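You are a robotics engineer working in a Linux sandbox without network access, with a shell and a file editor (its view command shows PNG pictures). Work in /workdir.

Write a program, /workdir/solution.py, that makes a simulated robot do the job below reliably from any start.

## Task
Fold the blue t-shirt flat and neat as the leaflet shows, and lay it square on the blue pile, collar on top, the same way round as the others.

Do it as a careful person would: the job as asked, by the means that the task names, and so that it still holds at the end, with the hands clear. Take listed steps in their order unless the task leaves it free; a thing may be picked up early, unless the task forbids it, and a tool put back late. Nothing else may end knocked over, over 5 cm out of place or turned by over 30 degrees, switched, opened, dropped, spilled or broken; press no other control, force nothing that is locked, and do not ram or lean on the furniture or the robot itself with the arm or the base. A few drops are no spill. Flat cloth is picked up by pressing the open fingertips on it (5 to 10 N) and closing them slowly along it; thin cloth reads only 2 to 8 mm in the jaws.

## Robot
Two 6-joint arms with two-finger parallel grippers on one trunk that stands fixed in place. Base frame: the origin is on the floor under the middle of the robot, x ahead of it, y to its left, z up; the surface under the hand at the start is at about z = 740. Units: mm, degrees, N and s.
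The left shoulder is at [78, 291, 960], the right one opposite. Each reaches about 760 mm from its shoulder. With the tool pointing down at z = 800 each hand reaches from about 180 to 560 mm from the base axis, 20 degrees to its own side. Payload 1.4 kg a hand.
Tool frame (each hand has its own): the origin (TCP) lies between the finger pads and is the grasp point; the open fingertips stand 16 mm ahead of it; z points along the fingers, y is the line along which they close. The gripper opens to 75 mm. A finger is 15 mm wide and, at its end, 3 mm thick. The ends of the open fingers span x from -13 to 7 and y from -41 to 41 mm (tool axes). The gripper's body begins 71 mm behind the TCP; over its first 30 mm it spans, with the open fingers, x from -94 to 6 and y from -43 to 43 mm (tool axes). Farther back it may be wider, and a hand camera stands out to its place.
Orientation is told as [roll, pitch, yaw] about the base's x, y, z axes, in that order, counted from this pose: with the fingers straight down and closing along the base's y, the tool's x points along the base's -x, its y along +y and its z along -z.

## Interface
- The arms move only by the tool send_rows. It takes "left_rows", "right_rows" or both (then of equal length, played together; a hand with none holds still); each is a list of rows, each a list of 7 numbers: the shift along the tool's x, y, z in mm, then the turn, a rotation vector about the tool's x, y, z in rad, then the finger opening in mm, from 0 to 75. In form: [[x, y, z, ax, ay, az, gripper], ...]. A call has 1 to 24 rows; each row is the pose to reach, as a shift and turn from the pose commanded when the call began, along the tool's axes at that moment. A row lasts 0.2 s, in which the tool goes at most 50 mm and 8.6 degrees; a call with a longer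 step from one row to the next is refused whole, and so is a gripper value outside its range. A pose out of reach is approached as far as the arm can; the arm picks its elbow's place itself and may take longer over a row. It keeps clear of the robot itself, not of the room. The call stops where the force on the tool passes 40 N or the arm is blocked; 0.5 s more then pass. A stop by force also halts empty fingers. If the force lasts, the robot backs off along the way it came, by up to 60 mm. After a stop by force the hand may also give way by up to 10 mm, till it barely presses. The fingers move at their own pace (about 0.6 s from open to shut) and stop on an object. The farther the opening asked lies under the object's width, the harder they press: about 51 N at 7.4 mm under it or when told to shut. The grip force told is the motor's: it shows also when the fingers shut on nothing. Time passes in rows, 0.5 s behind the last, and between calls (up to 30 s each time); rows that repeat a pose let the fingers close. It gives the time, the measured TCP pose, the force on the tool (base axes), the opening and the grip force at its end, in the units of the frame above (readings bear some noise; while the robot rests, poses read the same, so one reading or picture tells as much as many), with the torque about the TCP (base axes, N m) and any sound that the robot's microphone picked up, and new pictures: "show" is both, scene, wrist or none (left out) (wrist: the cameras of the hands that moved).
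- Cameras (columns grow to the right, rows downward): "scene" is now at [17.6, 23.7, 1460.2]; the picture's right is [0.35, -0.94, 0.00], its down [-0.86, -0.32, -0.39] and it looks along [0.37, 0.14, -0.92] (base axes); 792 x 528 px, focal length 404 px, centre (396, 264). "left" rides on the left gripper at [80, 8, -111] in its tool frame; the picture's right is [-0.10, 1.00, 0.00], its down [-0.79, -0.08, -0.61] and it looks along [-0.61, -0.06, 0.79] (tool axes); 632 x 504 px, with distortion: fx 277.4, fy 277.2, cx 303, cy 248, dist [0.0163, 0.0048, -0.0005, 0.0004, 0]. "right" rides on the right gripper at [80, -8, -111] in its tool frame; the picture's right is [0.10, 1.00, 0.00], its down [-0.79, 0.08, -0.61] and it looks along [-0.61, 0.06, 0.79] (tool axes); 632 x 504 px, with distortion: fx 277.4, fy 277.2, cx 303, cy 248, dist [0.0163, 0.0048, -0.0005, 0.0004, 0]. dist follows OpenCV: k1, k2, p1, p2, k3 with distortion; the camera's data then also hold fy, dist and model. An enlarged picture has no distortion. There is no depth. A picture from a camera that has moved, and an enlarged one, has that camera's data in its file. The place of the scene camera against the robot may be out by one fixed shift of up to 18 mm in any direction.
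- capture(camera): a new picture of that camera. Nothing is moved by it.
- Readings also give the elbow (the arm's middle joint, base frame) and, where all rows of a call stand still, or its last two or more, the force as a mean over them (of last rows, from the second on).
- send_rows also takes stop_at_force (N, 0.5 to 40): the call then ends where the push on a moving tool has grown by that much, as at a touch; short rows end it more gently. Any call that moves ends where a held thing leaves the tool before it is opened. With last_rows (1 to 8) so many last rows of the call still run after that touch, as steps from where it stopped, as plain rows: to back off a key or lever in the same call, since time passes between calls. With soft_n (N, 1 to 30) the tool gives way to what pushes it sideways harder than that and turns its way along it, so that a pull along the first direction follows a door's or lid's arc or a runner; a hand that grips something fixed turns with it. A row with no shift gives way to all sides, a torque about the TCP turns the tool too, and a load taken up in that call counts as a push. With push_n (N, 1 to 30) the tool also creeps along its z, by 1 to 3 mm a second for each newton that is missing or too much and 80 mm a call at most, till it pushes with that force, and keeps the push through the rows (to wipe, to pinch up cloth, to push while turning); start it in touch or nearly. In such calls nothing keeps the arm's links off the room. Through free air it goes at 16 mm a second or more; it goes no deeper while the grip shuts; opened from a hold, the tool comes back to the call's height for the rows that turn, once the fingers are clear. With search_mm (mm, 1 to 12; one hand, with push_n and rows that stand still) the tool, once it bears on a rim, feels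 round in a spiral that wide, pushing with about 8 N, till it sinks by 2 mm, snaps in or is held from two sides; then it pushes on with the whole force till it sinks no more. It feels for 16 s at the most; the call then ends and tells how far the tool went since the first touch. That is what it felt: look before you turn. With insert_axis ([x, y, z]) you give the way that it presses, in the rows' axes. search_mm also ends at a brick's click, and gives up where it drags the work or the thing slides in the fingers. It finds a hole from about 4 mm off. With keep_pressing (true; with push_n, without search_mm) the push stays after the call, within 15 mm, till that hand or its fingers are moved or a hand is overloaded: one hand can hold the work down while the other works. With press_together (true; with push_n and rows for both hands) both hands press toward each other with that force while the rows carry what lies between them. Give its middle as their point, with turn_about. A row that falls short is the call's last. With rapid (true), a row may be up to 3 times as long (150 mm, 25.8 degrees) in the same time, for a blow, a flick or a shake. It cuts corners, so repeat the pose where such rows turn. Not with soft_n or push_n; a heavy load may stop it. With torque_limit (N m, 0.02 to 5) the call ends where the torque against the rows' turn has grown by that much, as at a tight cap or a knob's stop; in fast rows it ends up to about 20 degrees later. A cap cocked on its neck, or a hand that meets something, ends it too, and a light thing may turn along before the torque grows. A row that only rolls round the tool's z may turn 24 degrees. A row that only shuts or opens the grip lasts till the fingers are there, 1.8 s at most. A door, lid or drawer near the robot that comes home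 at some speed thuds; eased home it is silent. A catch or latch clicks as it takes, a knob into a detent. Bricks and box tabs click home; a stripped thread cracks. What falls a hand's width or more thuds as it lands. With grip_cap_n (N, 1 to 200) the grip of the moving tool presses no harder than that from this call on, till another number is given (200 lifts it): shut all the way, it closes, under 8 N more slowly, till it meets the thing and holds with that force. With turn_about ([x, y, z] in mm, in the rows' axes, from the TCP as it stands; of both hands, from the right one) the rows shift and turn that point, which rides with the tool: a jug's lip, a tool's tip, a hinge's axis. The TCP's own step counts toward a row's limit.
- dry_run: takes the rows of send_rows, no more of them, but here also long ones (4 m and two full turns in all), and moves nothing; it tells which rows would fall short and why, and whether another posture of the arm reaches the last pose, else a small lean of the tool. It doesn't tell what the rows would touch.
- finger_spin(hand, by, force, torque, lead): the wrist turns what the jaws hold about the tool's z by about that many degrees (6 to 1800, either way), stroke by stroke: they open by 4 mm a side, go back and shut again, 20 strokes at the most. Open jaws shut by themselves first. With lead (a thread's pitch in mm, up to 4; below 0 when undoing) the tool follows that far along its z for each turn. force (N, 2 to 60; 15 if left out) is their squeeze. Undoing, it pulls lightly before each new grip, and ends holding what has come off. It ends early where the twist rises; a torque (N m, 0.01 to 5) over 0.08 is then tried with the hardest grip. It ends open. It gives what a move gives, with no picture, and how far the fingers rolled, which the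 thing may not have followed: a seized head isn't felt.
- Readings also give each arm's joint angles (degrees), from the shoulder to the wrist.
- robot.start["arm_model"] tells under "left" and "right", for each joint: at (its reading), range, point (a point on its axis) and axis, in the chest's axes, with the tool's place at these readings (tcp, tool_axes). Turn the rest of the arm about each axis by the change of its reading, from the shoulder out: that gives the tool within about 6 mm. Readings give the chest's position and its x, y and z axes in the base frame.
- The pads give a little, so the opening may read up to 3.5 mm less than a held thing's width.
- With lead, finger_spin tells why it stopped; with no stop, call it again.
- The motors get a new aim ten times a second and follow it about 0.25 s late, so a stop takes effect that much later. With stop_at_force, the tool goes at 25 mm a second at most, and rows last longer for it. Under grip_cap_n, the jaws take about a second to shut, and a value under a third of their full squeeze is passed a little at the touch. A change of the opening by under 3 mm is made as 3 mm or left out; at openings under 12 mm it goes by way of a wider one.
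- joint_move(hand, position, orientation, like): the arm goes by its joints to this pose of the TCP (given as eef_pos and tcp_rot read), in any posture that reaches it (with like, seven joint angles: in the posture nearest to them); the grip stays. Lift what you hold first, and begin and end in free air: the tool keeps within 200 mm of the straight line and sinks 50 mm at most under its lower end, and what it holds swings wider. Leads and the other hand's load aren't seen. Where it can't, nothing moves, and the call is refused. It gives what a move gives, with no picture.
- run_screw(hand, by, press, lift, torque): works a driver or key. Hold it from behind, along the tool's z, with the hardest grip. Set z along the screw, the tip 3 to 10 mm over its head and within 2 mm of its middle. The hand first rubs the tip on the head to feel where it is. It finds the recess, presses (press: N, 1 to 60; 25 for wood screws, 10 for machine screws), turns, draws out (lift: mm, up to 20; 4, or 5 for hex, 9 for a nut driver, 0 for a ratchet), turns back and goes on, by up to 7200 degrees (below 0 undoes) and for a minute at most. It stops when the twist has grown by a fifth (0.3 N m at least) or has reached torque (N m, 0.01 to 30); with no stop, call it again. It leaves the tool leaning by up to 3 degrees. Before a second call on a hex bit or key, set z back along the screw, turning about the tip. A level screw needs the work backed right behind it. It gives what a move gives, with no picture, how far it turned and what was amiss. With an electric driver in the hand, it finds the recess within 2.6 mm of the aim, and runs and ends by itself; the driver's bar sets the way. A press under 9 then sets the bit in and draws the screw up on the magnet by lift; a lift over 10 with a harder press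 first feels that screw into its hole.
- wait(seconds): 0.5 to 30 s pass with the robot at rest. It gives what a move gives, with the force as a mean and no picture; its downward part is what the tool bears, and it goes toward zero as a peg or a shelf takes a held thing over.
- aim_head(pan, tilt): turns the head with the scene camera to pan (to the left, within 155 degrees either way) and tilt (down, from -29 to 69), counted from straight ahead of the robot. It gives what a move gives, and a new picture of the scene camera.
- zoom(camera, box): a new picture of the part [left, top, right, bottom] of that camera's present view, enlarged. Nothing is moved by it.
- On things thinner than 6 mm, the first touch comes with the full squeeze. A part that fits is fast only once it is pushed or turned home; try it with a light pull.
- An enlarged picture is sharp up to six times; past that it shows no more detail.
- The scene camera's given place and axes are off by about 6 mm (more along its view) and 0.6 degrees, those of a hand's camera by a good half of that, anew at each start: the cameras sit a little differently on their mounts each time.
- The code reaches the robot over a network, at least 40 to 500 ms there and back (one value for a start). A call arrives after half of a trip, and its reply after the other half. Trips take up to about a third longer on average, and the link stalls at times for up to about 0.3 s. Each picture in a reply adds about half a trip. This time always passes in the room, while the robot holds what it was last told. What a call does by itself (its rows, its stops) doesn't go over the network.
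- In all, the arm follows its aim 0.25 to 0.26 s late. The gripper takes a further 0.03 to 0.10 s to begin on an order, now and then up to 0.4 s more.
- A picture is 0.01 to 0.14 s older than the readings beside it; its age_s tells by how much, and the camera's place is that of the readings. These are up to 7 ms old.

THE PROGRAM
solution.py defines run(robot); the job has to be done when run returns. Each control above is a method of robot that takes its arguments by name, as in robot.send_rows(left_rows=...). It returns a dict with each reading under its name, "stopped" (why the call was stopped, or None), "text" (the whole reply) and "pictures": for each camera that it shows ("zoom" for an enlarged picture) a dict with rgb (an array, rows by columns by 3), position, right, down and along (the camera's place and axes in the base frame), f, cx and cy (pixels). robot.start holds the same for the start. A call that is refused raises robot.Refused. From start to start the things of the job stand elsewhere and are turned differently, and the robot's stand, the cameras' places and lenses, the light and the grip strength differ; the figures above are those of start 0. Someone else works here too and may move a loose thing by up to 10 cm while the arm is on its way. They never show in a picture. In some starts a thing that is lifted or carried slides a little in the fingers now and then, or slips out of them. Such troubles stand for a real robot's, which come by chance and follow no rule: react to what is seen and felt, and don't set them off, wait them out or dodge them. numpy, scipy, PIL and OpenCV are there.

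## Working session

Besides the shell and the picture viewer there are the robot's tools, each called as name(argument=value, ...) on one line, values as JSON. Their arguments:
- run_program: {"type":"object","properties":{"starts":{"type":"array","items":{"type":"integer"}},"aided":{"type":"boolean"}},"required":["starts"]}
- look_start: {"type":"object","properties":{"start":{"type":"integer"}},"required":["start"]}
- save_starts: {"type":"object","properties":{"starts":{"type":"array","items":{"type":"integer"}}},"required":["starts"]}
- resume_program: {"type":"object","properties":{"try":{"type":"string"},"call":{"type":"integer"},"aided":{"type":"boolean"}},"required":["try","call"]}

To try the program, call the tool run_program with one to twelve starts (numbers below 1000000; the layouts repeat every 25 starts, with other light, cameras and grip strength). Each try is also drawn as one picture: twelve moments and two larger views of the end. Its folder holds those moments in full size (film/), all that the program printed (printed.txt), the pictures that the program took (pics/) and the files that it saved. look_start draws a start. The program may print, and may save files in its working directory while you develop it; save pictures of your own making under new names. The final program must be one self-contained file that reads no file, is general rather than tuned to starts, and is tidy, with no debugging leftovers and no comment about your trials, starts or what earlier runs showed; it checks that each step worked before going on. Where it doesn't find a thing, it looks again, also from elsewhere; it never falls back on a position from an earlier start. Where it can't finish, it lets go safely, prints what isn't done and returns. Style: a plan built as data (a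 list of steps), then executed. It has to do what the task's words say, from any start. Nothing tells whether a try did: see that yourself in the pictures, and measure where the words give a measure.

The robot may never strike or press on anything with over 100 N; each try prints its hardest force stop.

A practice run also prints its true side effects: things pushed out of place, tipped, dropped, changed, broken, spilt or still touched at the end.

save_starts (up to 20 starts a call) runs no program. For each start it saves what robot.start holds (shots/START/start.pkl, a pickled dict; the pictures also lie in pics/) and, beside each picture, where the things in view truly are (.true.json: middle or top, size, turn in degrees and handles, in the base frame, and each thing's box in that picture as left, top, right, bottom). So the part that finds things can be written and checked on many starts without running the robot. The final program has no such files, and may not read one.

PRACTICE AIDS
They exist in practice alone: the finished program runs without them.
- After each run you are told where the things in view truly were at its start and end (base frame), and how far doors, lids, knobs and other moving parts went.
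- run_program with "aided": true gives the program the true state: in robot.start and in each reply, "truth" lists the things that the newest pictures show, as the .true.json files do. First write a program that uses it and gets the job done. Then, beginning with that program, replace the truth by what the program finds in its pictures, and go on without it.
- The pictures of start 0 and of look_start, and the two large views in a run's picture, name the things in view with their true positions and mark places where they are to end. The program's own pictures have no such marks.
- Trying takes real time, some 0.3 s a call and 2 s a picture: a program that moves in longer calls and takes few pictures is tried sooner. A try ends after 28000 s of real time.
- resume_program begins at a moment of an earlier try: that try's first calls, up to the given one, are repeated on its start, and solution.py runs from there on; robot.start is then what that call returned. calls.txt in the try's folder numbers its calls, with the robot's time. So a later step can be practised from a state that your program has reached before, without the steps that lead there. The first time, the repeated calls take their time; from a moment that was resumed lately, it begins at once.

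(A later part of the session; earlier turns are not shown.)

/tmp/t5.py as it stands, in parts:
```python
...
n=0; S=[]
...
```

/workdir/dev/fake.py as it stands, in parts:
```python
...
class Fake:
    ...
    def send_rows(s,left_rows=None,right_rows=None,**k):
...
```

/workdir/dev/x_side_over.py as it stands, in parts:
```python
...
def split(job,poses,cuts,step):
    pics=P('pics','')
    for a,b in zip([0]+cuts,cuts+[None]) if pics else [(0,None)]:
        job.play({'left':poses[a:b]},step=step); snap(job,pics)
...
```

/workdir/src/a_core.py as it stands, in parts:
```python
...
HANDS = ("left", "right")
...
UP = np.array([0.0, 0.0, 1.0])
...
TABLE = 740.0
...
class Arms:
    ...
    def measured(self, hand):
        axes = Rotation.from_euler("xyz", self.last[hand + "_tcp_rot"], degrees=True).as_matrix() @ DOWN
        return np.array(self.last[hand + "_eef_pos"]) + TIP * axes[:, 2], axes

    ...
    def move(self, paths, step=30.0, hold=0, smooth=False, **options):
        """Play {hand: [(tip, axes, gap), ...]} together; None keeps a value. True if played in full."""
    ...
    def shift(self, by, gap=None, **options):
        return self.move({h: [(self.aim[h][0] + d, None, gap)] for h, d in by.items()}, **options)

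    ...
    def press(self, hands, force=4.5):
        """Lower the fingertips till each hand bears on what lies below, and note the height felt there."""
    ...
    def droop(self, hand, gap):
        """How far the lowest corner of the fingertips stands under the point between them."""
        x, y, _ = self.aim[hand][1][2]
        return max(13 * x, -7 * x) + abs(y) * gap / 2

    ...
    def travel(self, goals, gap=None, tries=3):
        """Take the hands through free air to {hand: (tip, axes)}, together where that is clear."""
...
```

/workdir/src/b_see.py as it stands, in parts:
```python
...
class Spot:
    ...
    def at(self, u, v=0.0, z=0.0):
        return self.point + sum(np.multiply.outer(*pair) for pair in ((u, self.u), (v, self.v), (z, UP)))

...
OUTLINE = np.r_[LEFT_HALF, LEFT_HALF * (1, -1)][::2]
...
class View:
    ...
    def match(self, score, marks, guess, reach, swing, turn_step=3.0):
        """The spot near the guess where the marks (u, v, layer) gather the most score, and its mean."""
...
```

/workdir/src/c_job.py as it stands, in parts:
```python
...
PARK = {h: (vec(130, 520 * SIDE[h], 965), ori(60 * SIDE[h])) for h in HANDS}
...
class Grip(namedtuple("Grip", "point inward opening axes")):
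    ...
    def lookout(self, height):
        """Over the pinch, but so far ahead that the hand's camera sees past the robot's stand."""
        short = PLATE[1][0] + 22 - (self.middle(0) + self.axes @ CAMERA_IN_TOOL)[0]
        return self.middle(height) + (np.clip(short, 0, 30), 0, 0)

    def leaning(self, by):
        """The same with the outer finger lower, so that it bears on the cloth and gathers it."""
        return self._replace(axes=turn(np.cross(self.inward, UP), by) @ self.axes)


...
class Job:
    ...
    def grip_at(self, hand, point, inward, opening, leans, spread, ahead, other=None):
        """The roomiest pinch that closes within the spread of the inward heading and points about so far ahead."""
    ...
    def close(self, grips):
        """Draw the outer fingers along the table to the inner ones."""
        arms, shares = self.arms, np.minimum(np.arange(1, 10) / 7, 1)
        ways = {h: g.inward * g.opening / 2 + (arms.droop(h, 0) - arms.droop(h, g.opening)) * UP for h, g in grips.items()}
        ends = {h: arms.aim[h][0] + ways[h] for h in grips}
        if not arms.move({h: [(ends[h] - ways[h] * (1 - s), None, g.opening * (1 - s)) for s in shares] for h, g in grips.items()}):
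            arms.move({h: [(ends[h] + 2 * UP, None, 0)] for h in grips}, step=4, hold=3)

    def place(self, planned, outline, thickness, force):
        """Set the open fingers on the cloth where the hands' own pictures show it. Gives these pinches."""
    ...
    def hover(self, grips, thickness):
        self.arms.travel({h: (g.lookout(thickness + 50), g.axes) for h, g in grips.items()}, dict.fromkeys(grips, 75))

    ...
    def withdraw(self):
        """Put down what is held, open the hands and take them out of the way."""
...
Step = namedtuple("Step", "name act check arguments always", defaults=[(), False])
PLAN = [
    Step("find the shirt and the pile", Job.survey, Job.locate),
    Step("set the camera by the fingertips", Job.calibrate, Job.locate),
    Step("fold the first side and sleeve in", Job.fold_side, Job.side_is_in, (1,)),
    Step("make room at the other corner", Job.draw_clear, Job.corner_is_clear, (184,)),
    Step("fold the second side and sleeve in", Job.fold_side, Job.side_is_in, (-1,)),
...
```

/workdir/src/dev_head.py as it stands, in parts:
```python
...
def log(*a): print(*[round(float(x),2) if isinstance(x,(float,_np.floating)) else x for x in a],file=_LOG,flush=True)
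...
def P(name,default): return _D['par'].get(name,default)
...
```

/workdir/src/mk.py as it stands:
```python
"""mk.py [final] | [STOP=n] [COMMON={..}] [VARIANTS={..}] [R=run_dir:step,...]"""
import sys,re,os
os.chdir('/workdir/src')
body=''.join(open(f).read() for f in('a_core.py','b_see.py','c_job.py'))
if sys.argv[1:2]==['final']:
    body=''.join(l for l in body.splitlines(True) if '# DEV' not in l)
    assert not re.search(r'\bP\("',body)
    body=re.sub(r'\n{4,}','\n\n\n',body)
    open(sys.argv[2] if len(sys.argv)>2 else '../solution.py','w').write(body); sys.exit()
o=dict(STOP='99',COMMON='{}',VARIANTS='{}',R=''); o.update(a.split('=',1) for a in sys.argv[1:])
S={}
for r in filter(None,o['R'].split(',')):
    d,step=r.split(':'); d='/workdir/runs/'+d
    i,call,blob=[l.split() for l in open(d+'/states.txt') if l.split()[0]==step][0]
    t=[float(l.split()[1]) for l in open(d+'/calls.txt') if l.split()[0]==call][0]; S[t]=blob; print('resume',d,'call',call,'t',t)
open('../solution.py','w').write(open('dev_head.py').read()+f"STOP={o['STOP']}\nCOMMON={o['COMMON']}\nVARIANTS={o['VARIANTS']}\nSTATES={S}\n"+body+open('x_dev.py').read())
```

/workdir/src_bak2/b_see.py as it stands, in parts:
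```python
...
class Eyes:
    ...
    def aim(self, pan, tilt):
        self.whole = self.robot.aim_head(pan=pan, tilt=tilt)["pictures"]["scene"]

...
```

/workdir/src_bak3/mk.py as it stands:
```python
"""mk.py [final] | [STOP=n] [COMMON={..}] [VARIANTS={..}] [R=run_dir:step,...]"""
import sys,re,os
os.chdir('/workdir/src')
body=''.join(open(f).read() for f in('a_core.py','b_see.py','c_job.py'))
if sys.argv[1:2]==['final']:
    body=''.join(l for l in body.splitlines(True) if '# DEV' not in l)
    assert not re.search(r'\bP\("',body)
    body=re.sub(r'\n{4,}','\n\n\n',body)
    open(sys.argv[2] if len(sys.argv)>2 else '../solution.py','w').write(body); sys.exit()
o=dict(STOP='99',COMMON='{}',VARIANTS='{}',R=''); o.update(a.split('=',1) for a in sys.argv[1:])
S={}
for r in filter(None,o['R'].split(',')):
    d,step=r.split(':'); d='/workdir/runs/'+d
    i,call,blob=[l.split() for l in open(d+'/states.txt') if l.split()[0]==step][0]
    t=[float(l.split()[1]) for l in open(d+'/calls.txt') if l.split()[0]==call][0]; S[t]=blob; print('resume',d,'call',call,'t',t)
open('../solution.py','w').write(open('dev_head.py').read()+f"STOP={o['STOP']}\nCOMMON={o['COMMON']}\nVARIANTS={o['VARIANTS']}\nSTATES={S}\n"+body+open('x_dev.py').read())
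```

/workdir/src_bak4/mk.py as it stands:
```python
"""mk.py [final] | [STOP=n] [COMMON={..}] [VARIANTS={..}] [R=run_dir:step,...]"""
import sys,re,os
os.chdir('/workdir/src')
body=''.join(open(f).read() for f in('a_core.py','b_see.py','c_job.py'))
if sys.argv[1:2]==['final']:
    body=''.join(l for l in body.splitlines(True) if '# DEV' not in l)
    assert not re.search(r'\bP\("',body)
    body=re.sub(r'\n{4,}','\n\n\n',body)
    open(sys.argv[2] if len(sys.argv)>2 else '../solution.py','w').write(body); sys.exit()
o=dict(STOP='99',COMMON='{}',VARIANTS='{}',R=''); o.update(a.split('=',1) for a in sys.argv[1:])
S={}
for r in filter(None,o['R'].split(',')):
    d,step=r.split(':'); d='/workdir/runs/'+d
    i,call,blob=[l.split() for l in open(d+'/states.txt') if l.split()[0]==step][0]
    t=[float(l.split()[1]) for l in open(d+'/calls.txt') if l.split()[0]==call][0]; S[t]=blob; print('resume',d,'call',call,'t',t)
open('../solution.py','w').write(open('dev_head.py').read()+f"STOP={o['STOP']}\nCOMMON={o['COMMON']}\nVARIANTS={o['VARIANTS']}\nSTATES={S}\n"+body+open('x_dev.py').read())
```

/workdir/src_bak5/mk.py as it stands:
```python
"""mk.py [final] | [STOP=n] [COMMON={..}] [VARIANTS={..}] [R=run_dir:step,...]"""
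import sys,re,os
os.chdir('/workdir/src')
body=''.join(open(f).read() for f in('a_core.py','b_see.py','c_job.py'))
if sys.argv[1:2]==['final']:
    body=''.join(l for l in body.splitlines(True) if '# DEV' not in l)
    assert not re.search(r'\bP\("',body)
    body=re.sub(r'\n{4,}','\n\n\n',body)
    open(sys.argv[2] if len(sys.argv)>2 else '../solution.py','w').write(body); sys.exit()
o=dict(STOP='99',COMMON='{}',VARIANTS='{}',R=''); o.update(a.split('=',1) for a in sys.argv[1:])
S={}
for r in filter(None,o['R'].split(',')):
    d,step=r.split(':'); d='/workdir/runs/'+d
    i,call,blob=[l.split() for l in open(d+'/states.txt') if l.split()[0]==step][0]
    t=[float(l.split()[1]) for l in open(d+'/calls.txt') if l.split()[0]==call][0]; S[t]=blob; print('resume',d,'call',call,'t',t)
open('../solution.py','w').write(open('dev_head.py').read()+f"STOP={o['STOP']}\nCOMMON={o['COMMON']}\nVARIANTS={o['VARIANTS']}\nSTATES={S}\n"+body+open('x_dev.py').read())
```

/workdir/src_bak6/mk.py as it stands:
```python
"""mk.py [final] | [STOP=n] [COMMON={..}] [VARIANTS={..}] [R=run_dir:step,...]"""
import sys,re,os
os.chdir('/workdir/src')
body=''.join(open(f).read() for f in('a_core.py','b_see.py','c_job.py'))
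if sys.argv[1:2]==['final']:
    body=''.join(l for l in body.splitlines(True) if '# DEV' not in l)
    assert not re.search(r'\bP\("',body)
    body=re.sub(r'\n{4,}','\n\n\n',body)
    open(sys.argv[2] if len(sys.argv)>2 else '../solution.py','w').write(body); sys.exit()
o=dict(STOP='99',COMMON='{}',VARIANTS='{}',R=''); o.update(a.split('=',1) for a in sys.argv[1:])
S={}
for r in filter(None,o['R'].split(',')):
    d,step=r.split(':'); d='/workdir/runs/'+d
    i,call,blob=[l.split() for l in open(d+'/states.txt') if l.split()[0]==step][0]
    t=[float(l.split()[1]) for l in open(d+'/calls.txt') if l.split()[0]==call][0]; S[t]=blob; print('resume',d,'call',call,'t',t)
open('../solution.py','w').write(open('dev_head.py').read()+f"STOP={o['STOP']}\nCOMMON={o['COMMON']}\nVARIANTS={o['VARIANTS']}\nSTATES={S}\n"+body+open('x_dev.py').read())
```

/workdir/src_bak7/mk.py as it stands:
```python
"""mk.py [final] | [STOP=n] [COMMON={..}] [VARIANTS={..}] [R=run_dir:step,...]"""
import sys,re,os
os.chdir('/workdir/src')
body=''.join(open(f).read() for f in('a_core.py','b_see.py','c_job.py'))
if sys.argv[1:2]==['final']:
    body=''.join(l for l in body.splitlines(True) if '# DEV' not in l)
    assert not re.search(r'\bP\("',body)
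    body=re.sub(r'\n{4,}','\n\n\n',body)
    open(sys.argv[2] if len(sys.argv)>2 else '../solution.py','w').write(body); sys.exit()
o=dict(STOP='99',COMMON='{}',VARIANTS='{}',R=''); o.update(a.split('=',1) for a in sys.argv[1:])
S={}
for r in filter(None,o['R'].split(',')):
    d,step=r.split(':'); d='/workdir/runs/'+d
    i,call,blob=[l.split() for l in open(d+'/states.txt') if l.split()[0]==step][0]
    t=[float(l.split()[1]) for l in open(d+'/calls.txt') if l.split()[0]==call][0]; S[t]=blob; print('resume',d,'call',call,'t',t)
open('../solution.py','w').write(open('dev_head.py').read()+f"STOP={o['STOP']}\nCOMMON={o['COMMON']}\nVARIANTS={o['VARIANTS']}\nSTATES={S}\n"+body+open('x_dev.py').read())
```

View /workdir/pics/m.png

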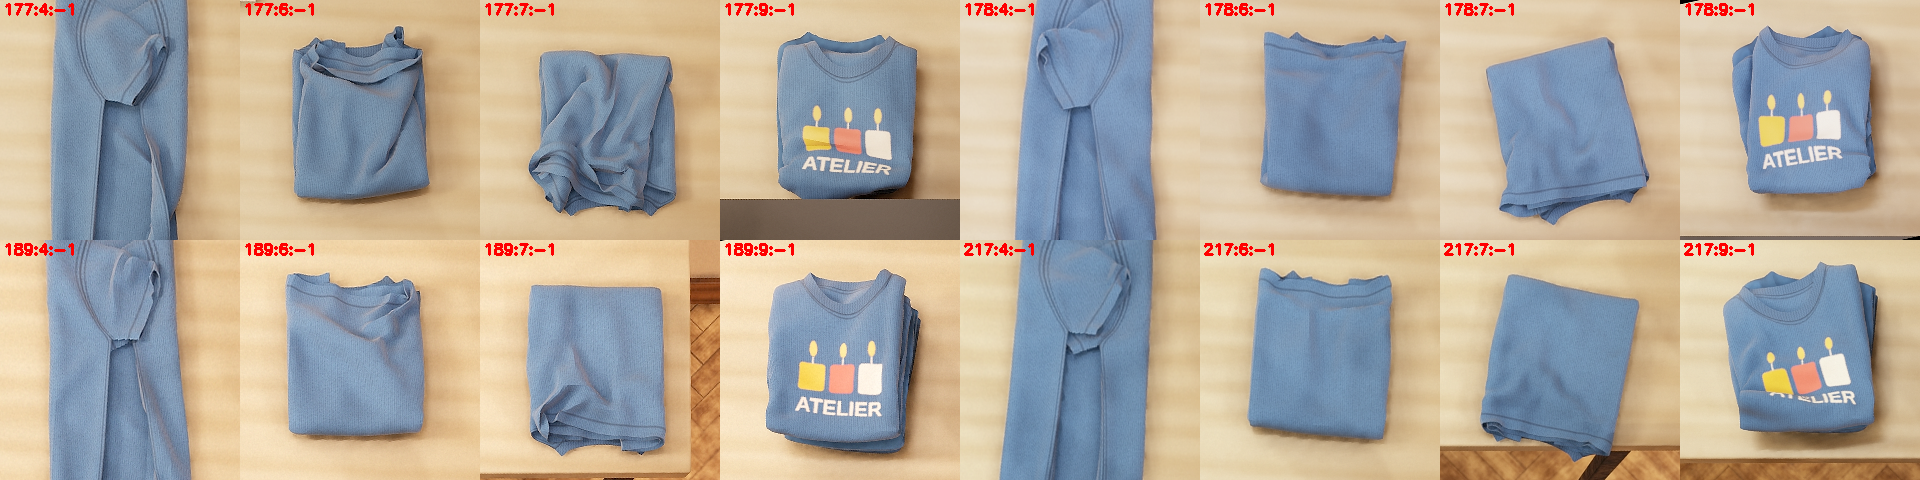

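```bash
cd /workdir/runs; grep -E "^grip|TEST" 049*/log.txt | awk 'NR%4==2||NR%4==0' | cut -c1-170; python3 - <<'E'
import glob,cv2,numpy as np
ims=[]
for d in sorted(glob.glob('/workdir/runs/049*')):
    fs=[f for f in sorted(glob.glob(d+'/pics/*.png')) if 'left' in f or 'right' in f]
    for f in fs[-2:]:
        im=cv2.imread(f)[100:420,130:490]; cv2.putText(im,d[-3:],(3,20),0,.7,(0,0,255),2); ims.append(cv2.resize(im,None,fx=.66,fy=.66))
cv2.imwrite('/workdir/pics/m.png',np.vstack([np.hstack(ims[i:i+8]) for i in range(0,16,8)]))
E
for s in 217 178; do echo == $s; sed -n '/^STEP 9/,/^STEP 10/p' 047_start$s/log.txt | grep -v "^zoom" | cut -c1-150 | tail -42; done
```

```text
049_start144/log.txt:grip right [196.3  83.3 740. ] off -20.0 yaw -21.2 tilt -20.0 lean 2 gap 40 room 0
049_start150/log.txt:grip right [ 600.9 -161.4  740. ] off 0.0 yaw 5.28 tilt 25.0 lean 3 gap None room 35
049_start150/log.txt:TEST left [283.6 -97.3] F 13.0 10.6 err [  2.4 -12.    8.1] gap 4.2 4.0
049_start183/log.txt:grip left [317.6 -85.3 740. ] off 0.0 yaw 0.91 tilt 5.0 lean 2 gap 67 room 10
049_start185/log.txt:grip left [516.5  89.7 740. ] off 0.0 yaw 2.81 tilt 20.0 lean 3 gap None room 42
049_start185/log.txt:TEST right [211.4 -18.4] F 10.9 11.8 err [-4.9  9.8  7.4] gap 2.3 2.3
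049_start189/log.txt:grip left [314.9 -26.1 740. ] off 0.0 yaw 0.38 tilt 0.0 lean 2 gap 69 room 16
049_start210/log.txt:grip left [511.   90.6 740. ] off 0.0 yaw 3.91 tilt 20.0 lean 3 gap None room 42
049_start210/log.txt:TEST right [208.1 -23.3] F 10.7 6.7 err [-5.1  5.4  6.3] gap 0.0 0.0
049_start212/log.txt:grip left [313.5 -31.5 740. ] off 0.0 yaw -0.19 tilt 0.0 lean 2 gap 70 room 17
049_start219/log.txt:grip left [504.8 172.6 740. ] off 0.0 yaw -0.72 tilt 20.0 lean 3 gap None room 28
049_start219/log.txt:TEST right [193.7  83.5] F 11.4 10.1 err [-5.5 11.6 12.2] gap 2.1 2.1
== 217
  t=192.2 l aim [439.  -40.1 749.5] err [-9.6  6.   5.9] ori [-98.  19. -10.] F [2.0, -1.7, 5.6] gap 43.5
  t=192.2 r aim [ 425.5 -159.   752.1] err [-0.5  0.1  0.7] ori [74. 29.  9.] F [-0.6, 0.2, 0.0] gap 43.8
  t=193.1 r aim [ 425.5 -159.   749.5] err [-0.6  0.1  0.9] ori [74. 29.  9.] F [-1.1, 0.2, 1.0] gap 43.8
  t=194.0 r aim [ 425.5 -159.   746.9] err [-0.4  0.1  1. ] ori [74. 29.  9.] F [-0.1, 0.2, 1.0] gap 43.8
  t=194.8 r aim [ 425.5 -159.   744.2] err [-0.7  0.6  1.7] ori [74. 30. 10.] F [-1.8, -0.6, 3.8] gap 43.8
  t=195.7 r aim [ 425.5 -159.   742.9] err [-0.9  1.   2.9] ori [74. 30. 10.] F [-0.9, -0.4, 5.9] gap 43.5
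sighted left [-2.  3.  0.] 0.69 h 11.07
sighted right [ 6. -1.  0.] 0.56 h 0.28
  t=196.7 l aim [439.  -40.1 771.5] err [-8.8  5.8  1.3] ori [-97.  19. -10.] F [-0.6, 0.3, -0.9] gap 43.8
  t=198.1 l aim [440.  -35.1 761.4] err [-8.8  5.8  3.6] ori [-97.  19. -10.] F [0.9, 0.5, 0.6] gap 43.8
  t=199.0 l aim [440.  -35.1 758.1] err [-9.   5.7  4.1] ori [-97.  19. -10.] F [0.1, -0.6, 1.3] gap 43.5
  t=200.0 l aim [440.  -35.1 754.7] err [-9.3  5.7  3.9] ori [-97.  19. -10.] F [-4.0, 2.5, 0.1] gap 43.5
  t=200.9 l aim [440.  -35.1 751.3] err [-9.4  5.8  5.6] ori [-97.  19. -11.] F [-0.2, -0.6, 3.4] gap 43.5
  t=201.7 l aim [440.  -35.1 749.6] err [-10.2   5.2   5.5] ori [-97.  19. -10.] F [1.6, -0.4, 6.8] gap 43.5
  t=204.2 l aim [418.4 -31.  746.5] err [-3.6  3.   6.4] ori [-98.  20.  -9.] F [0.7, 0.1, 4.1] gap 7.5
  t=204.2 r aim [ 403.9 -154.9  739.9] err [6.7 5.1 7. ] ori [75. 32.  9.] F [1.5, -2.9, 13.1] gap 6.9
  t=209.7 l aim [512.1 243.6 977. ] err [-3.3  1.3  5.4] ori [-101.   17.   30.] F [1.1, -0.6, 0.2] gap 6.6
  t=209.7 r aim [511.1 117.6 977. ] err [-0.5  0.7  0.3] ori [105.  26. -33.] F [-2.1, -1.9, -1.5] gap 6.6
  t=210.5 l aim [512.1 243.6 977. ] err [-3.4  1.3  5. ] ori [-100.   17.   30.] F [1.5, -0.6, -0.2] gap 6.6
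  t=210.5 r aim [511.1 117.6 977. ] err [-0.7  0.8  0.9] ori [105.  26. -33.] F [-0.7, -1.6, -0.4] gap 6.6
  TRUTH c [509.0, 181.0, 904.0] own [[490.0, 252.0, 809.0], [504.0, 156.0, 783.0], [504.0, 234.0, 863.0], [516.0, 133.0, 892.0]] top 993.0 neck [517.0
  TRUTH pile [389.0, 180.0, 771.0] -1.0 0
pile Spot((384.1,182.1),0.5) 0.88
  t=214.3 l aim [307.1 245.3 804. ] err [-3.   3.3 12.7] ori [-94.  19.  10.] F [1.2, -0.6, 1.2] gap 6.3
  t=214.3 r aim [306.1 119.3 804. ] err [4.5 5.3 4.5] ori [ 96.  31. -13.] F [-0.4, 0.5, 2.0] gap 6.6
  t=216.0 l aim [282.1 245.5 806.6] err [-5.2  4.7 12. ] ori [-94.  19.   9.] F [1.0, -0.7, 0.7] gap 30.3
  t=216.0 r aim [281.1 119.5 806.6] err [ 1.   0.4 -1. ] ori [ 95.  29. -12.] F [0.7, 1.6, -0.2] gap 29.7
course left [0. 0. 0.] room 57
course right [0. 0. 0.] room 7
course left [0. 0. 0.] room 7
  t=217.6 l aim [282.1 245.5 861.6] err [-4.9  3.3 12.2] ori [-94.  19.   9.] F [-0.3, 0.4, 0.5] gap 30.3
  t=217.6 r aim [281.1 119.5 861.6] err [ 0.5  0.5 -1.2] ori [ 95.  29. -12.] F [-0.1, 1.0, -0.6] gap 29.4
  t=222.9 l aim [130. 520. 965.] err [-0.5  2.7 21.1] ori [60.  0.  1.] F [0.5, -1.7, 0.0] gap 30.3
  t=222.9 r aim [ 130. -520.  965.] err [-0.2 -0.7  0.1] ori [-60.  -0.   0.] F [0.5, -1.3, -0.1] gap 29.4
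  t=223.8 l aim [130. 520. 965.] err [-0.5  0.4  0.6] ori [60. -0.  0.] F [0.9, 1.2, 1.1] gap 30.3
  TRUTH c [361.0, 185.0, 794.0] own [[441.0, 264.0, 790.0], [480.0, 155.0, 790.0], [407.0, 240.0, 792.0], [380.0, 137.0, 794.0]] top 839.0 neck [469.0
  TRUTH c [361.0, 185.0, 794.0] own [[441.0, 264.0, 790.0], [480.0, 155.0, 790.0], [407.0, 240.0, 792.0], [380.0, 137.0, 794.0]] top 839.0 neck [469.0
on pile [-54.5  -6.1] 13.42 0.83 jut 0
FAILED turn the packet over and lay it square on the pile the shirt does not lie square on the pile
  t=225.6 l aim [130. 520. 965.] err [-1.  -0.1 -0.4] ori [60. -0.  0.] F [-0.6, 1.6, 0.4] gap 30.3
  t=225.6 r aim [ 130. -520.  965.] err [-0.5 -0.2 -0.1] ori [-60.  -0.   0.] F [-0.1, 0.1, 0.5] gap 29.4
STEP 10 slide the pile back to its place call 130 t 225.6
== 178
  t=288.9 r aim [ 455.7 -118.6  805.2] err [-1.4  2.4 -1.1] ori [97. 34. 10.] F [-0.2, -0.3, 0.2] gap 74.9
sighted left [12.  3.  0.] 0.58 h 3
sighted right [0. 0. 0.] 0.41 h 3
  t=290.8 l aim [442.2   1.7 760.9] err [-1.  -0.7 -0.9] ori [-76.  15.  -8.] F [0.3, 0.7, 0.9] gap 43.9
  t=290.8 r aim [ 455.7 -118.6  763. ] err [-1.6  0.1 -1.4] ori [97. 35. 10.] F [-1.2, 0.3, 0.5] gap 43.9
  t=291.6 l aim [442.2   1.7 757.6] err [-0.7 -0.8 -1.5] ori [-76.  15.  -8.] F [0.5, -0.4, 0.2] gap 43.9
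  t=291.6 r aim [ 455.7 -118.6  760.1] err [-1.5  0.1 -1.8] ori [97. 35. 10.] F [-0.2, 0.7, 2.5] gap 43.9
  t=292.5 l aim [442.2   1.7 754.4] err [-0.4 -0.8 -1.1] ori [-76.  15.  -8.] F [-0.2, 0.6, 0.0] gap 43.9
  t=292.5 r aim [ 455.7 -118.6  758.7] err [-1.5  0.6 -1.3] ori [97. 34. 10.] F [-0.3, 0.1, -0.3] gap 43.9
  t=293.3 l aim [442.2   1.7 751.2] err [-0.7 -1.2 -0.8] ori [-76.  15.  -8.] F [0.4, -0.2, -0.5] gap 43.9
  t=293.3 r aim [ 455.7 -118.6  755.8] err [-0.8 -0.5 -0.8] ori [97. 35. 10.] F [-1.1, 0.4, 0.6] gap 43.9
  t=294.2 l aim [442.2   1.7 747.9] err [-0.2 -0.6 -0.8] ori [-76.  15.  -8.] F [1.4, -0.9, 0.8] gap 43.9
  t=294.2 r aim [ 455.7 -118.6  752.9] err [-1.1 -0.4 -0.8] ori [97. 35. 10.] F [0.0, 0.6, 2.4] gap 43.9
  t=295.0 l aim [442.2   1.7 744.7] err [-0.9 -0.8  0.4] ori [-76.  15.  -8.] F [-1.8, 1.8, 4.7] gap 43.9
  t=295.0 r aim [ 455.7 -118.6  750. ] err [-1.4  0.4  0.1] ori [97. 35. 10.] F [0.6, 0.2, 3.7] gap 43.9
  t=295.8 l aim [442.2   1.7 743.1] err [-0.8 -0.6  2. ] ori [-76.  15.  -8.] F [1.9, -0.4, 8.5] gap 43.6
  t=295.8 r aim [ 455.7 -118.6  748.5] err [-1.6  1.2  0.6] ori [97. 35. 10.] F [-1.4, -1.0, 6.0] gap 43.9
sighted left [13.  2.  0.] 0.59 h 1.26
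sighted right [ 0. -1.  0.] 0.4 h 3.1
  t=298.4 l aim [420.7  -3.  740. ] err [ 7.8 -3.3  5.7] ori [-76.  16.  -7.] F [2.9, 1.6, 12.0] gap 7.3
  t=298.4 r aim [ 434.2 -123.2  745.5] err [8.5 5.1 2.3] ori [99. 36.  7.] F [2.1, 0.5, 6.3] gap 7.6
  t=303.9 l aim [475.3 257.6 982. ] err [-1.5 -2.3 -6. ] ori [-89.  14.  31.] F [-1.0, 0.7, -0.6] gap 6.6
  t=303.9 r aim [493.9 133.  982. ] err [-6.4 -2.5 -4. ] ori [118.  30. -34.] F [-0.4, -0.8, -0.1] gap 7.3
  TRUTH c [471.0, 188.0, 916.0] own [[459.0, 240.0, 790.0], [450.0, 123.0, 821.0], [476.0, 244.0, 881.0], [462.0, 121.0, 936.0]] top 1017.0 neck [486.
  TRUTH pile [366.0, 186.0, 771.0] 8.0 0
pile Spot((361.0,176.8),8.5) 0.86
  t=307.9 l aim [272.6 227.3 804. ] err [ 3.8  0.1 -4.1] ori [-85.  15.  12.] F [-0.4, -0.6, 1.9] gap 6.6
  t=307.9 r aim [291.2 102.7 804. ] err [-0.3 -0.6 -4.3] ori [106.  34. -13.] F [0.2, -0.7, 1.2] gap 7.3
  t=309.6 l aim [247.8 223.6 806.6] err [ 3.6  0.1 -4.2] ori [-85.  15.  11.] F [0.0, 0.2, -0.4] gap 29.7
  t=309.6 r aim [266.5  99.  806.6] err [-2.6 -0.5 -4.2] ori [106.  34. -12.] F [0.3, 1.2, -0.3] gap 30.4
course left [0. 0. 0.] room 36
course right [0. 0. 0.] room 7
course left [0. 0. 0.] room 7
  t=311.0 l aim [247.8 223.6 861.6] err [ 1.1 -0.  -5.7] ori [-85.  15.  10.] F [0.2, 0.2, -0.8] gap 29.7
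  t=311.0 r aim [266.5  99.  861.6] err [-3.1 -1.2 -3.2] ori [106.  35. -13.] F [-0.4, -0.2, -1.3] gap 30.4
  t=316.1 l aim [130. 520. 965.] err [ 3.1 -0.4 -7.3] ori [60. -0. -0.] F [-0.7, 0.3, 0.3] gap 29.7
  t=316.1 r aim [ 130. -520.  965.] err [ 1.2 -3.2 -2.7] ori [-60.   0.   0.] F [0.2, 0.9, -0.6] gap 30.4
  t=317.0 l aim [130. 520. 965.] err [-0.2  1.1 -1. ] ori [60. -0.  0.] F [0.4, 0.2, -0.6] gap 29.7
  TRUTH c [333.0, 175.0, 797.0] own [[428.0, 248.0, 786.0], [419.0, 124.0, 788.0], [362.0, 237.0, 801.0], [332.0, 95.0, 795.0]] top 821.0 neck [454.0,
  TRUTH c [333.0, 175.0, 797.0] own [[428.0, 248.0, 786.0], [419.0, 124.0, 788.0], [362.0, 237.0, 801.0], [332.0, 95.0, 795.0]] top 821.0 neck [454.0,
on pile [-44.7   2.8] -3.69 0.79 jut 0
STEP 10 slide the pile back to its place call 228 t 317.0
```

View /workdir/pics/m.png

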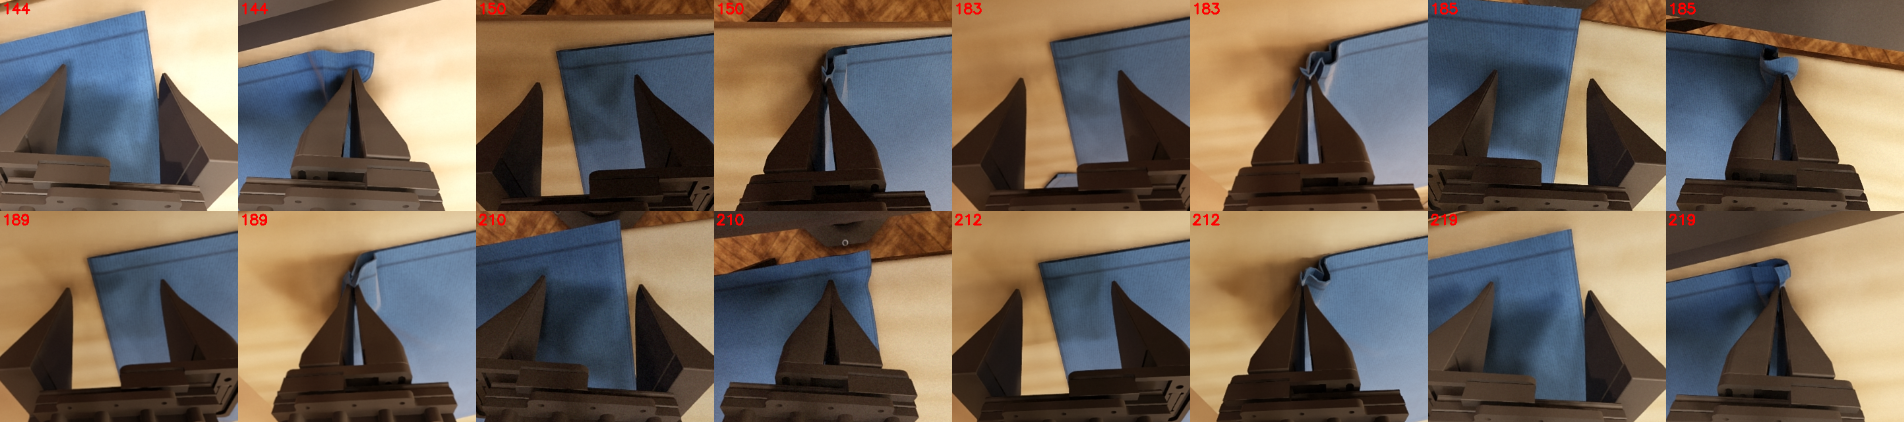

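```bash
cd /workdir/src; cat ms.py; python3 - <<'E'
import glob,re,numpy as np
rows=[]
for d in sorted(glob.glob('/workdir/runs/04[2-7]_*')):
    try: L=open(d+'/log.txt').read().split('\n')
    except: continue
    step=None
    for i,l in enumerate(L):
        if l.startswith('STEP'): step=int(l.split()[1]); g={}; done=False
        if step in(2,4) and l.startswith('grip') and not done:
            m=re.match(r'grip (\w+) \[\s*(\S+)\s+(\S+).*off (\S+) yaw (\S+) tilt (\S+) lean (\S+)',l)
            if m and float(m[2])<400 and 'gap None' not in l or (m and float(m[2])<345): g.setdefault('n',m)
        if step in(2,4) and not done and 'n' in g:
            m=re.match(r'\s+t=\S+ (\w) aim \[(.*?)\] err \[(.*?)\] ori \[(.*?)\] F (\[.*?\]) gap (\S+)',l)
            if m and m[1]==g['n'][1][0]:
                if float(m[6])<12:
                    done=True; n=g['n']; rows.append((n[1],float(n[2]),float(n[4]),float(n[6]),float(n[7]),float(m[6]),eval(m[5])[2],pf,d[-12:],step))
                pf=eval(m[5])[2]
for h in('left','right'):
  for lean in sorted({r[4] for r in rows}):
    R=[r for r in rows if r[0]==h and r[4]==lean]
    if R: print(h,lean,len(R),'miss',sum(r[5]<1.65 for r in R),' '.join(f"{r[1]:.0f}/{r[2]:.0f}/{r[3]:.0f}/F{r[7]:.0f}>{r[6]:.0f}:{r[5]}" for r in sorted(R,key=lambda r:r[5])[:22]))
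E
```

```text
import re,glob,sys,numpy as np
for r in sys.argv[1].split(','):
 for d in sorted(glob.glob(f'/workdir/runs/{r}_*')):
    step=None; prev={}; sight={}; seq={}
    try: L=open(d+'/log.txt').read().split('\n')
    except: continue
    def flush():
        for h,s in seq.items():
            if len(s)>1: print(d[-12:].replace('_start','/'),step,h,' | '.join(s))
        seq.clear()
    for i,l in enumerate(L):
        if l.startswith(('STEP','AGAIN')):
            flush()
            if l.startswith('STEP'): step=l.split()[1]
        m=re.match(r'sighted (\w)\w+ \[(.*)\] (\S+) h (\S+)',l)
        if m and m[4]=='3': sight[m[1]]=m[2].replace('.','').split()[:2]
        m=re.match(r'  t=(\S+) (\w) aim \[(.*?)\] err \[(.*?)\] ori \[(.*?)\] F \[(.*?)\] gap (\S+)',l)
        if m:
            h=m[2]; r_=dict(aim=np.array(m[3].split(),float),err=np.array(m[4].split(),float),ori=m[5].replace('.','').split(),F=np.array(m[6].split(','),float),gap=float(m[7]))
            p=prev.get(h)
            if p and 28<p['gap']<46 and r_['gap']<19 and r_['aim'][2]<775 and step in '2469' and h in sight:
                seq.setdefault(h,[]).append((f"x{p['aim'][0]:.0f} o{','.join(p['ori'][:2])} " if h not in seq else '')+f"s{','.join(sight[h])} L{p['ori'][2]} F{p['F'][2]:.0f} g{r_['gap']}")
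            prev[h]=r_
    flush()
left 3.0 2 miss 0 192/20/-20/F9>7:2.2 190/20/-35/F9>9:3.5
left 5.0 3 miss 0 199/20/-15/F7>6:3.0 216/15/-10/F8>8:3.0 318/0/5/F11>9:3.4
left 7.0 5 miss 4 198/20/-15/F9>7:0.0 314/0/0/F8>8:0.0 278/0/-5/F7>9:0.0 314/0/0/F10>10:1.5 260/10/-10/F7>11:2.4
right 3.0 6 miss 3 202/-10/-15/F9>9:0.0 195/-20/-20/F8>5:0.0 214/-5/-10/F8>9:1.3 218/-20/-15/F10>10:2.4 253/-15/-10/F7>8:3.1 295/5/-5/F9>10:3.6
right 5.0 2 miss 1 214/-10/-10/F9>8:0.0 217/-15/-10/F8>9:4.0
right 7.0 4 miss 2 210/-15/-10/F10>8:0.0 300/-5/-5/F9>10:0.0 313/0/-10/F8>10:2.3 303/-5/-5/F9>11:3.1
```

```bash
cd /workdir/src; cat > x_dev.py <<'E'

def _test(self, order):
        side=self.first_side; arms=self.arms
        shirt=self.shirt; far,near=HANDS[::side]; v=P("NV",133); inward=shirt.angle-90*side
        corner=shirt.at(max(20,190-shirt.at(0,v*side)[0]),v*side)
        cuff=shirt.at(330,226*side)
        g=self.grip_at(near,corner,inward,P("NO",34),[0],20,0,self.grip_at(far,cuff,inward,30,[3],45,18))
        self.arms.travel(PARK); self.hover({near:g},4)
        hs=[]
        for by in (7,-7,7,-7):
            f=g.leaning(by); p=g.lookout(0)+g.inward*35
            arms.move({near:[(p+25*UP,f.axes,75)]}); arms.move({near:[(p+(8+arms.droop(near,75))*UP,f.axes,75)]})
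            arms.press([near],4)
            m,R=arms.measured(near); hs.append((m[2]-TABLE, np.degrees(np.arcsin(R[2,1]*np.sign(R[:,1]@g.inward))), arms.last[near+'_force'][2]))
            arms.shift({near:20*UP})
        hs=np.array(hs); low=hs[:,0]-37.5*abs(np.sin(np.radians(hs[:,1])))
        es=np.degrees((low[::2]-low[1::2])/75); e=es.mean()
        log('LEVEL',near,hs.ravel(),'e',es)
        g=g.leaning(P("NL",1)-e)
        gs=self.place({near:g},shirt.at(*OUTLINE[OUTLINE[:,1]*side>105].T),4,P("NF",5.5)); F=self.arms.last[near+'_force'][2]
        self.close(gs); gap=self.arms.last[near+'_finger_gap']; F2=self.arms.last[near+'_force'][2]; err=self.arms.measured(near)[0]-self.arms.aim[near][0]
        self.arms.shift({near:35*UP+10*g.inward}); 
        log('TEST',near,corner[:2],'F',F,F2,'err',err,'gap',gap,self.arms.last[near+'_finger_gap'])
        self.arms.last=self.arms.robot.send_rows(**{near+'_rows':[[0,0,0,0,0,0,0]]},show='wrist')
        self.withdraw()
PLAN[2]=Step('test',_test,lambda *a:True,(1,))
E
python3 mk.py STOP=2 'COMMON={"NL":1,"NF":6.5}'
```

```text
(no output)
```

run_program(starts=[210,219,185,144,189,160], aided=true)

```text
start 210: the program ran to its end; ended at 61 s after 50 calls; force stops 0; side effects: none; picture: runs/050_start210/film.png
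truly, at the start (base frame, mm): blue t-shirt middle [431.0, -143.0, 742.0], its own corners (two of the hem, then the upper outer ends) [[210.0, -323.0, 742.0], [190.0, 9.0, 741.0], [530.0, 116.0, 743.0], [562.0, -387.0, 743.0]], the middle of its top edge [633.0, -130.0, 742.0], 100% lying open; folded blue t-shirt middle [385.0, 347.0, 771.0], turned -103.0 degrees; folded blue t-shirt middle [395.0, 346.0, 750.0], turned -106.0 degrees
truly, at the end (base frame, mm): blue t-shirt middle [420.0, -136.0, 742.0], its own corners (two of the hem, then the upper outer ends) [[197.0, -311.0, 742.0], [186.0, 12.0, 741.0], [514.0, 120.0, 741.0], [548.0, -381.0, 742.0]], the middle of its top edge [623.0, -124.0, 742.0], 100% lying open; red pillar candle middle [287.0, 520.0, 771.0], turned 90.0 degrees; candle socket middle [287.0, 605.0, 748.0], turned 90.0 degrees; top frame middle [402.0, 560.0, 746.0], turned -90.0 degrees; folded blue t-shirt middle [385.0, 347.0, 771.0], turned -103.0 degrees; folded blue t-shirt middle [395.0, 346.0, 750.0], turned -106.0 degrees; lantern base middle [407.0, 730.0, 752.0], turned -90.0 degrees
The shirt is folded and lies on the pile.

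start 219: the program ran to its end; ended at 81 s after 50 calls; force stops 0; side effects: none; picture: runs/050_start219/film.png
truly, at the start (base frame, mm): blue t-shirt middle [410.0, -55.0, 742.0], its own corners (two of the hem, then the upper outer ends) [[176.0, -218.0, 742.0], [181.0, 115.0, 742.0], [529.0, 196.0, 743.0], [521.0, -309.0, 743.0]], the middle of its top edge [613.0, -58.0, 742.0], 100% lying open; folded blue t-shirt middle [327.0, 365.0, 771.0], turned -113.0 degrees; folded blue t-shirt middle [336.0, 370.0, 750.0], turned -116.0 degrees
truly, at the end (base frame, mm): blue t-shirt middle [400.0, -51.0, 743.0], its own corners (two of the hem, then the upper outer ends) [[169.0, -214.0, 742.0], [170.0, 97.0, 749.0], [504.0, 202.0, 742.0], [517.0, -301.0, 742.0]], the middle of its top edge [601.0, -47.0, 742.0], 100% lying open; red pillar candle middle [237.0, 570.0, 771.0], turned 90.0 degrees; candle socket middle [237.0, 655.0, 748.0], turned 90.0 degrees; folded blue t-shirt middle [327.0, 365.0, 771.0], turned -113.0 degrees; top frame middle [352.0, 610.0, 746.0], turned -90.0 degrees; folded blue t-shirt middle [336.0, 370.0, 750.0], turned -116.0 degrees; lantern base middle [357.0, 780.0, 752.0], turned -90.0 degrees; lantern roof middle [497.0, 610.0, 772.0], turned -90.0 degrees
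The shirt is folded and lies on the pile.

start 185: the program ran to its end; ended at 62 s after 46 calls; force stops 0; side effects: none; picture: runs/050_start185/film.png
truly, at the start (base frame, mm): blue t-shirt middle [431.0, -143.0, 742.0], its own corners (two of the hem, then the upper outer ends) [[210.0, -323.0, 742.0], [190.0, 9.0, 741.0], [530.0, 116.0, 743.0], [562.0, -387.0, 743.0]], the middle of its top edge [633.0, -130.0, 742.0], 100% lying open; folded blue t-shirt middle [385.0, 347.0, 771.0], turned -103.0 degrees; folded blue t-shirt middle [395.0, 346.0, 750.0], turned -106.0 degrees
truly, at the end (base frame, mm): blue t-shirt middle [425.0, -138.0, 742.0], its own corners (two of the hem, then the upper outer ends) [[202.0, -314.0, 742.0], [188.0, 12.0, 742.0], [524.0, 119.0, 742.0], [552.0, -384.0, 742.0]], the middle of its top edge [628.0, -127.0, 742.0], 100% lying open; red pillar candle middle [287.0, 520.0, 771.0], turned 90.0 degrees; candle socket middle [287.0, 605.0, 748.0], turned 90.0 degrees; top frame middle [402.0, 560.0, 746.0], turned -90.0 degrees; folded blue t-shirt middle [385.0, 347.0, 771.0], turned -103.0 degrees; folded blue t-shirt middle [395.0, 346.0, 750.0], turned -106.0 degrees; lantern base middle [407.0, 730.0, 752.0], turned -90.0 degrees
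The shirt is folded and lies on the pile.

start 144: the program ran to its end; ended at 65 s after 49 calls; force stops 0; side effects: none; picture: runs/050_start144/film.png
truly, at the start (base frame, mm): blue t-shirt middle [410.0, -55.0, 742.0], its own corners (two of the hem, then the upper outer ends) [[176.0, -218.0, 742.0], [181.0, 115.0, 742.0], [529.0, 195.0, 743.0], [521.0, -309.0, 743.0]], the middle of its top edge [613.0, -58.0, 742.0], 100% lying open; folded blue t-shirt middle [327.0, 365.0, 771.0], turned -113.0 degrees; folded blue t-shirt middle [336.0, 370.0, 750.0], turned -116.0 degrees
truly, at the end (base frame, mm): blue t-shirt middle [400.0, -50.0, 742.0], its own corners (two of the hem, then the upper outer ends) [[168.0, -212.0, 742.0], [173.0, 105.0, 751.0], [506.0, 202.0, 742.0], [515.0, -302.0, 742.0]], the middle of its top edge [601.0, -48.0, 742.0], 100% lying open; red pillar candle middle [237.0, 570.0, 771.0], turned 90.0 degrees; candle socket middle [237.0, 655.0, 748.0], turned 90.0 degrees; folded blue t-shirt middle [327.0, 365.0, 771.0], turned -113.0 degrees; top frame middle [352.0, 610.0, 746.0], turned -90.0 degrees; folded blue t-shirt middle [336.0, 370.0, 750.0], turned -116.0 degrees; lantern base middle [357.0, 780.0, 752.0], turned -90.0 degrees; lantern roof middle [497.0, 610.0, 772.0], turned -90.0 degrees
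The shirt is folded and lies on the pile.

start 189: the program ran to its end; ended at 57 s after 45 calls; force stops 0; side effects: none; picture: runs/050_start189/film.png
truly, at the start (base frame, mm): blue t-shirt middle [528.0, 100.0, 742.0], its own corners (two of the hem, then the upper outer ends) [[297.0, -67.0, 742.0], [297.0, 266.0, 742.0], [643.0, 352.0, 743.0], [643.0, -152.0, 743.0]], the middle of its top edge [731.0, 100.0, 742.0], 100% lying open; folded blue t-shirt middle [423.0, 475.0, 771.0], turned -90.0 degrees; folded blue t-shirt middle [433.0, 477.0, 750.0], turned -93.0 degrees
truly, at the end (base frame, mm): blue t-shirt middle [523.0, 96.0, 743.0], its own corners (two of the hem, then the upper outer ends) [[297.0, -43.0, 742.0], [288.0, 254.0, 742.0], [632.0, 349.0, 742.0], [635.0, -153.0, 741.0]], the middle of its top edge [726.0, 98.0, 742.0], 100% lying open; red pillar candle middle [337.0, 720.0, 771.0], turned 90.0 degrees; folded blue t-shirt middle [423.0, 475.0, 771.0], turned -90.0 degrees; folded blue t-shirt middle [433.0, 477.0, 750.0], turned -93.0 degrees; candle socket middle [337.0, 805.0, 748.0], turned 90.0 degrees
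The shirt is folded and lies on the pile.

start 160: the program ran to its end; ended at 68 s after 48 calls; force stops 0; side effects: none; picture: runs/050_start160/film.png
truly, at the start (base frame, mm): blue t-shirt middle [431.0, -143.0, 742.0], its own corners (two of the hem, then the upper outer ends) [[210.0, -323.0, 742.0], [190.0, 9.0, 741.0], [530.0, 116.0, 743.0], [562.0, -387.0, 743.0]], the middle of its top edge [633.0, -130.0, 742.0], 100% lying open; folded blue t-shirt middle [385.0, 347.0, 771.0], turned -103.0 degrees; folded blue t-shirt middle [395.0, 346.0, 750.0], turned -106.0 degrees
truly, at the end (base frame, mm): blue t-shirt middle [424.0, -139.0, 742.0], its own corners (two of the hem, then the upper outer ends) [[202.0, -316.0, 742.0], [190.0, -9.0, 741.0], [519.0, 119.0, 742.0], [553.0, -383.0, 742.0]], the middle of its top edge [626.0, -126.0, 742.0], 100% lying open; red pillar candle middle [287.0, 520.0, 771.0], turned 90.0 degrees; candle socket middle [287.0, 605.0, 748.0], turned 90.0 degrees; top frame middle [402.0, 560.0, 746.0], turned -90.0 degrees; folded blue t-shirt middle [385.0, 347.0, 771.0], turned -103.0 degrees; folded blue t-shirt middle [395.0, 346.0, 750.0], turned -106.0 degrees; lantern base middle [407.0, 730.0, 752.0], turned -90.0 degrees
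The shirt is folded and lies on the pile.
```

```bash
cd /workdir/runs; grep -E "TEST|LEVEL" 050*/log.txt | cut -c10-12,21-190
```

```text
144:LEVEL right [12.1  6.8  4.4 10.6 -6.6  5.8 12.   6.8  5.7 10.4 -6.6  5.4] e [1.1 1.1]
144:TEST right [195.8  81.5] F 7.5 6.1 err [-2.   8.8  7.1] gap 1.9 1.8
160:LEVEL right [11.6  6.6  5.   8.5 -6.8  4.8 11.4  6.6  4.6  8.4 -6.7  5.7] e [2.4 2.3]
160:TEST right [210.9 -18.7] F 9.2 6.7 err [-1.8  6.1  4.4] gap 4.4 4.4
185:LEVEL right [11.6  7.   6.2  8.7 -6.9  5.3 11.9  6.8  4.1  8.2 -6.8  5.6] e [2.2 2.8]
185:TEST right [211.5 -18.4] F 9.7 8.0 err [-1.9  6.4  4.6] gap 4.3 4.3
189:LEVEL left [ 8.7  6.6  6.9  8.2 -7.   6.8  8.7  6.8  6.4  8.1 -6.9  7.4] e [0.6 0.5]
189:TEST left [314.1 -25.7] F 8.9 10.4 err [ -0.5 -10.    6.6] gap 2.2 2.2
210:LEVEL right [12.3  6.8  5.2  9.3 -6.9  5.4 12.1  6.8  4.9  9.1 -6.6  5.5] e [2.3 2.1]
210:TEST right [209.8 -22.1] F 8.8 6.1 err [-3.9  7.3  5.5] gap 2.9 2.9
219:LEVEL right [11.5  6.8  6.3 11.2 -6.8  5.5 12.2  7.   5.1 11.  -6.9  4.8] e [0.2 0.8]
219:TEST right [194.7  83.5] F 7.9 5.4 err [-3.5  7.9  7.2] gap 1.8 1.8
```

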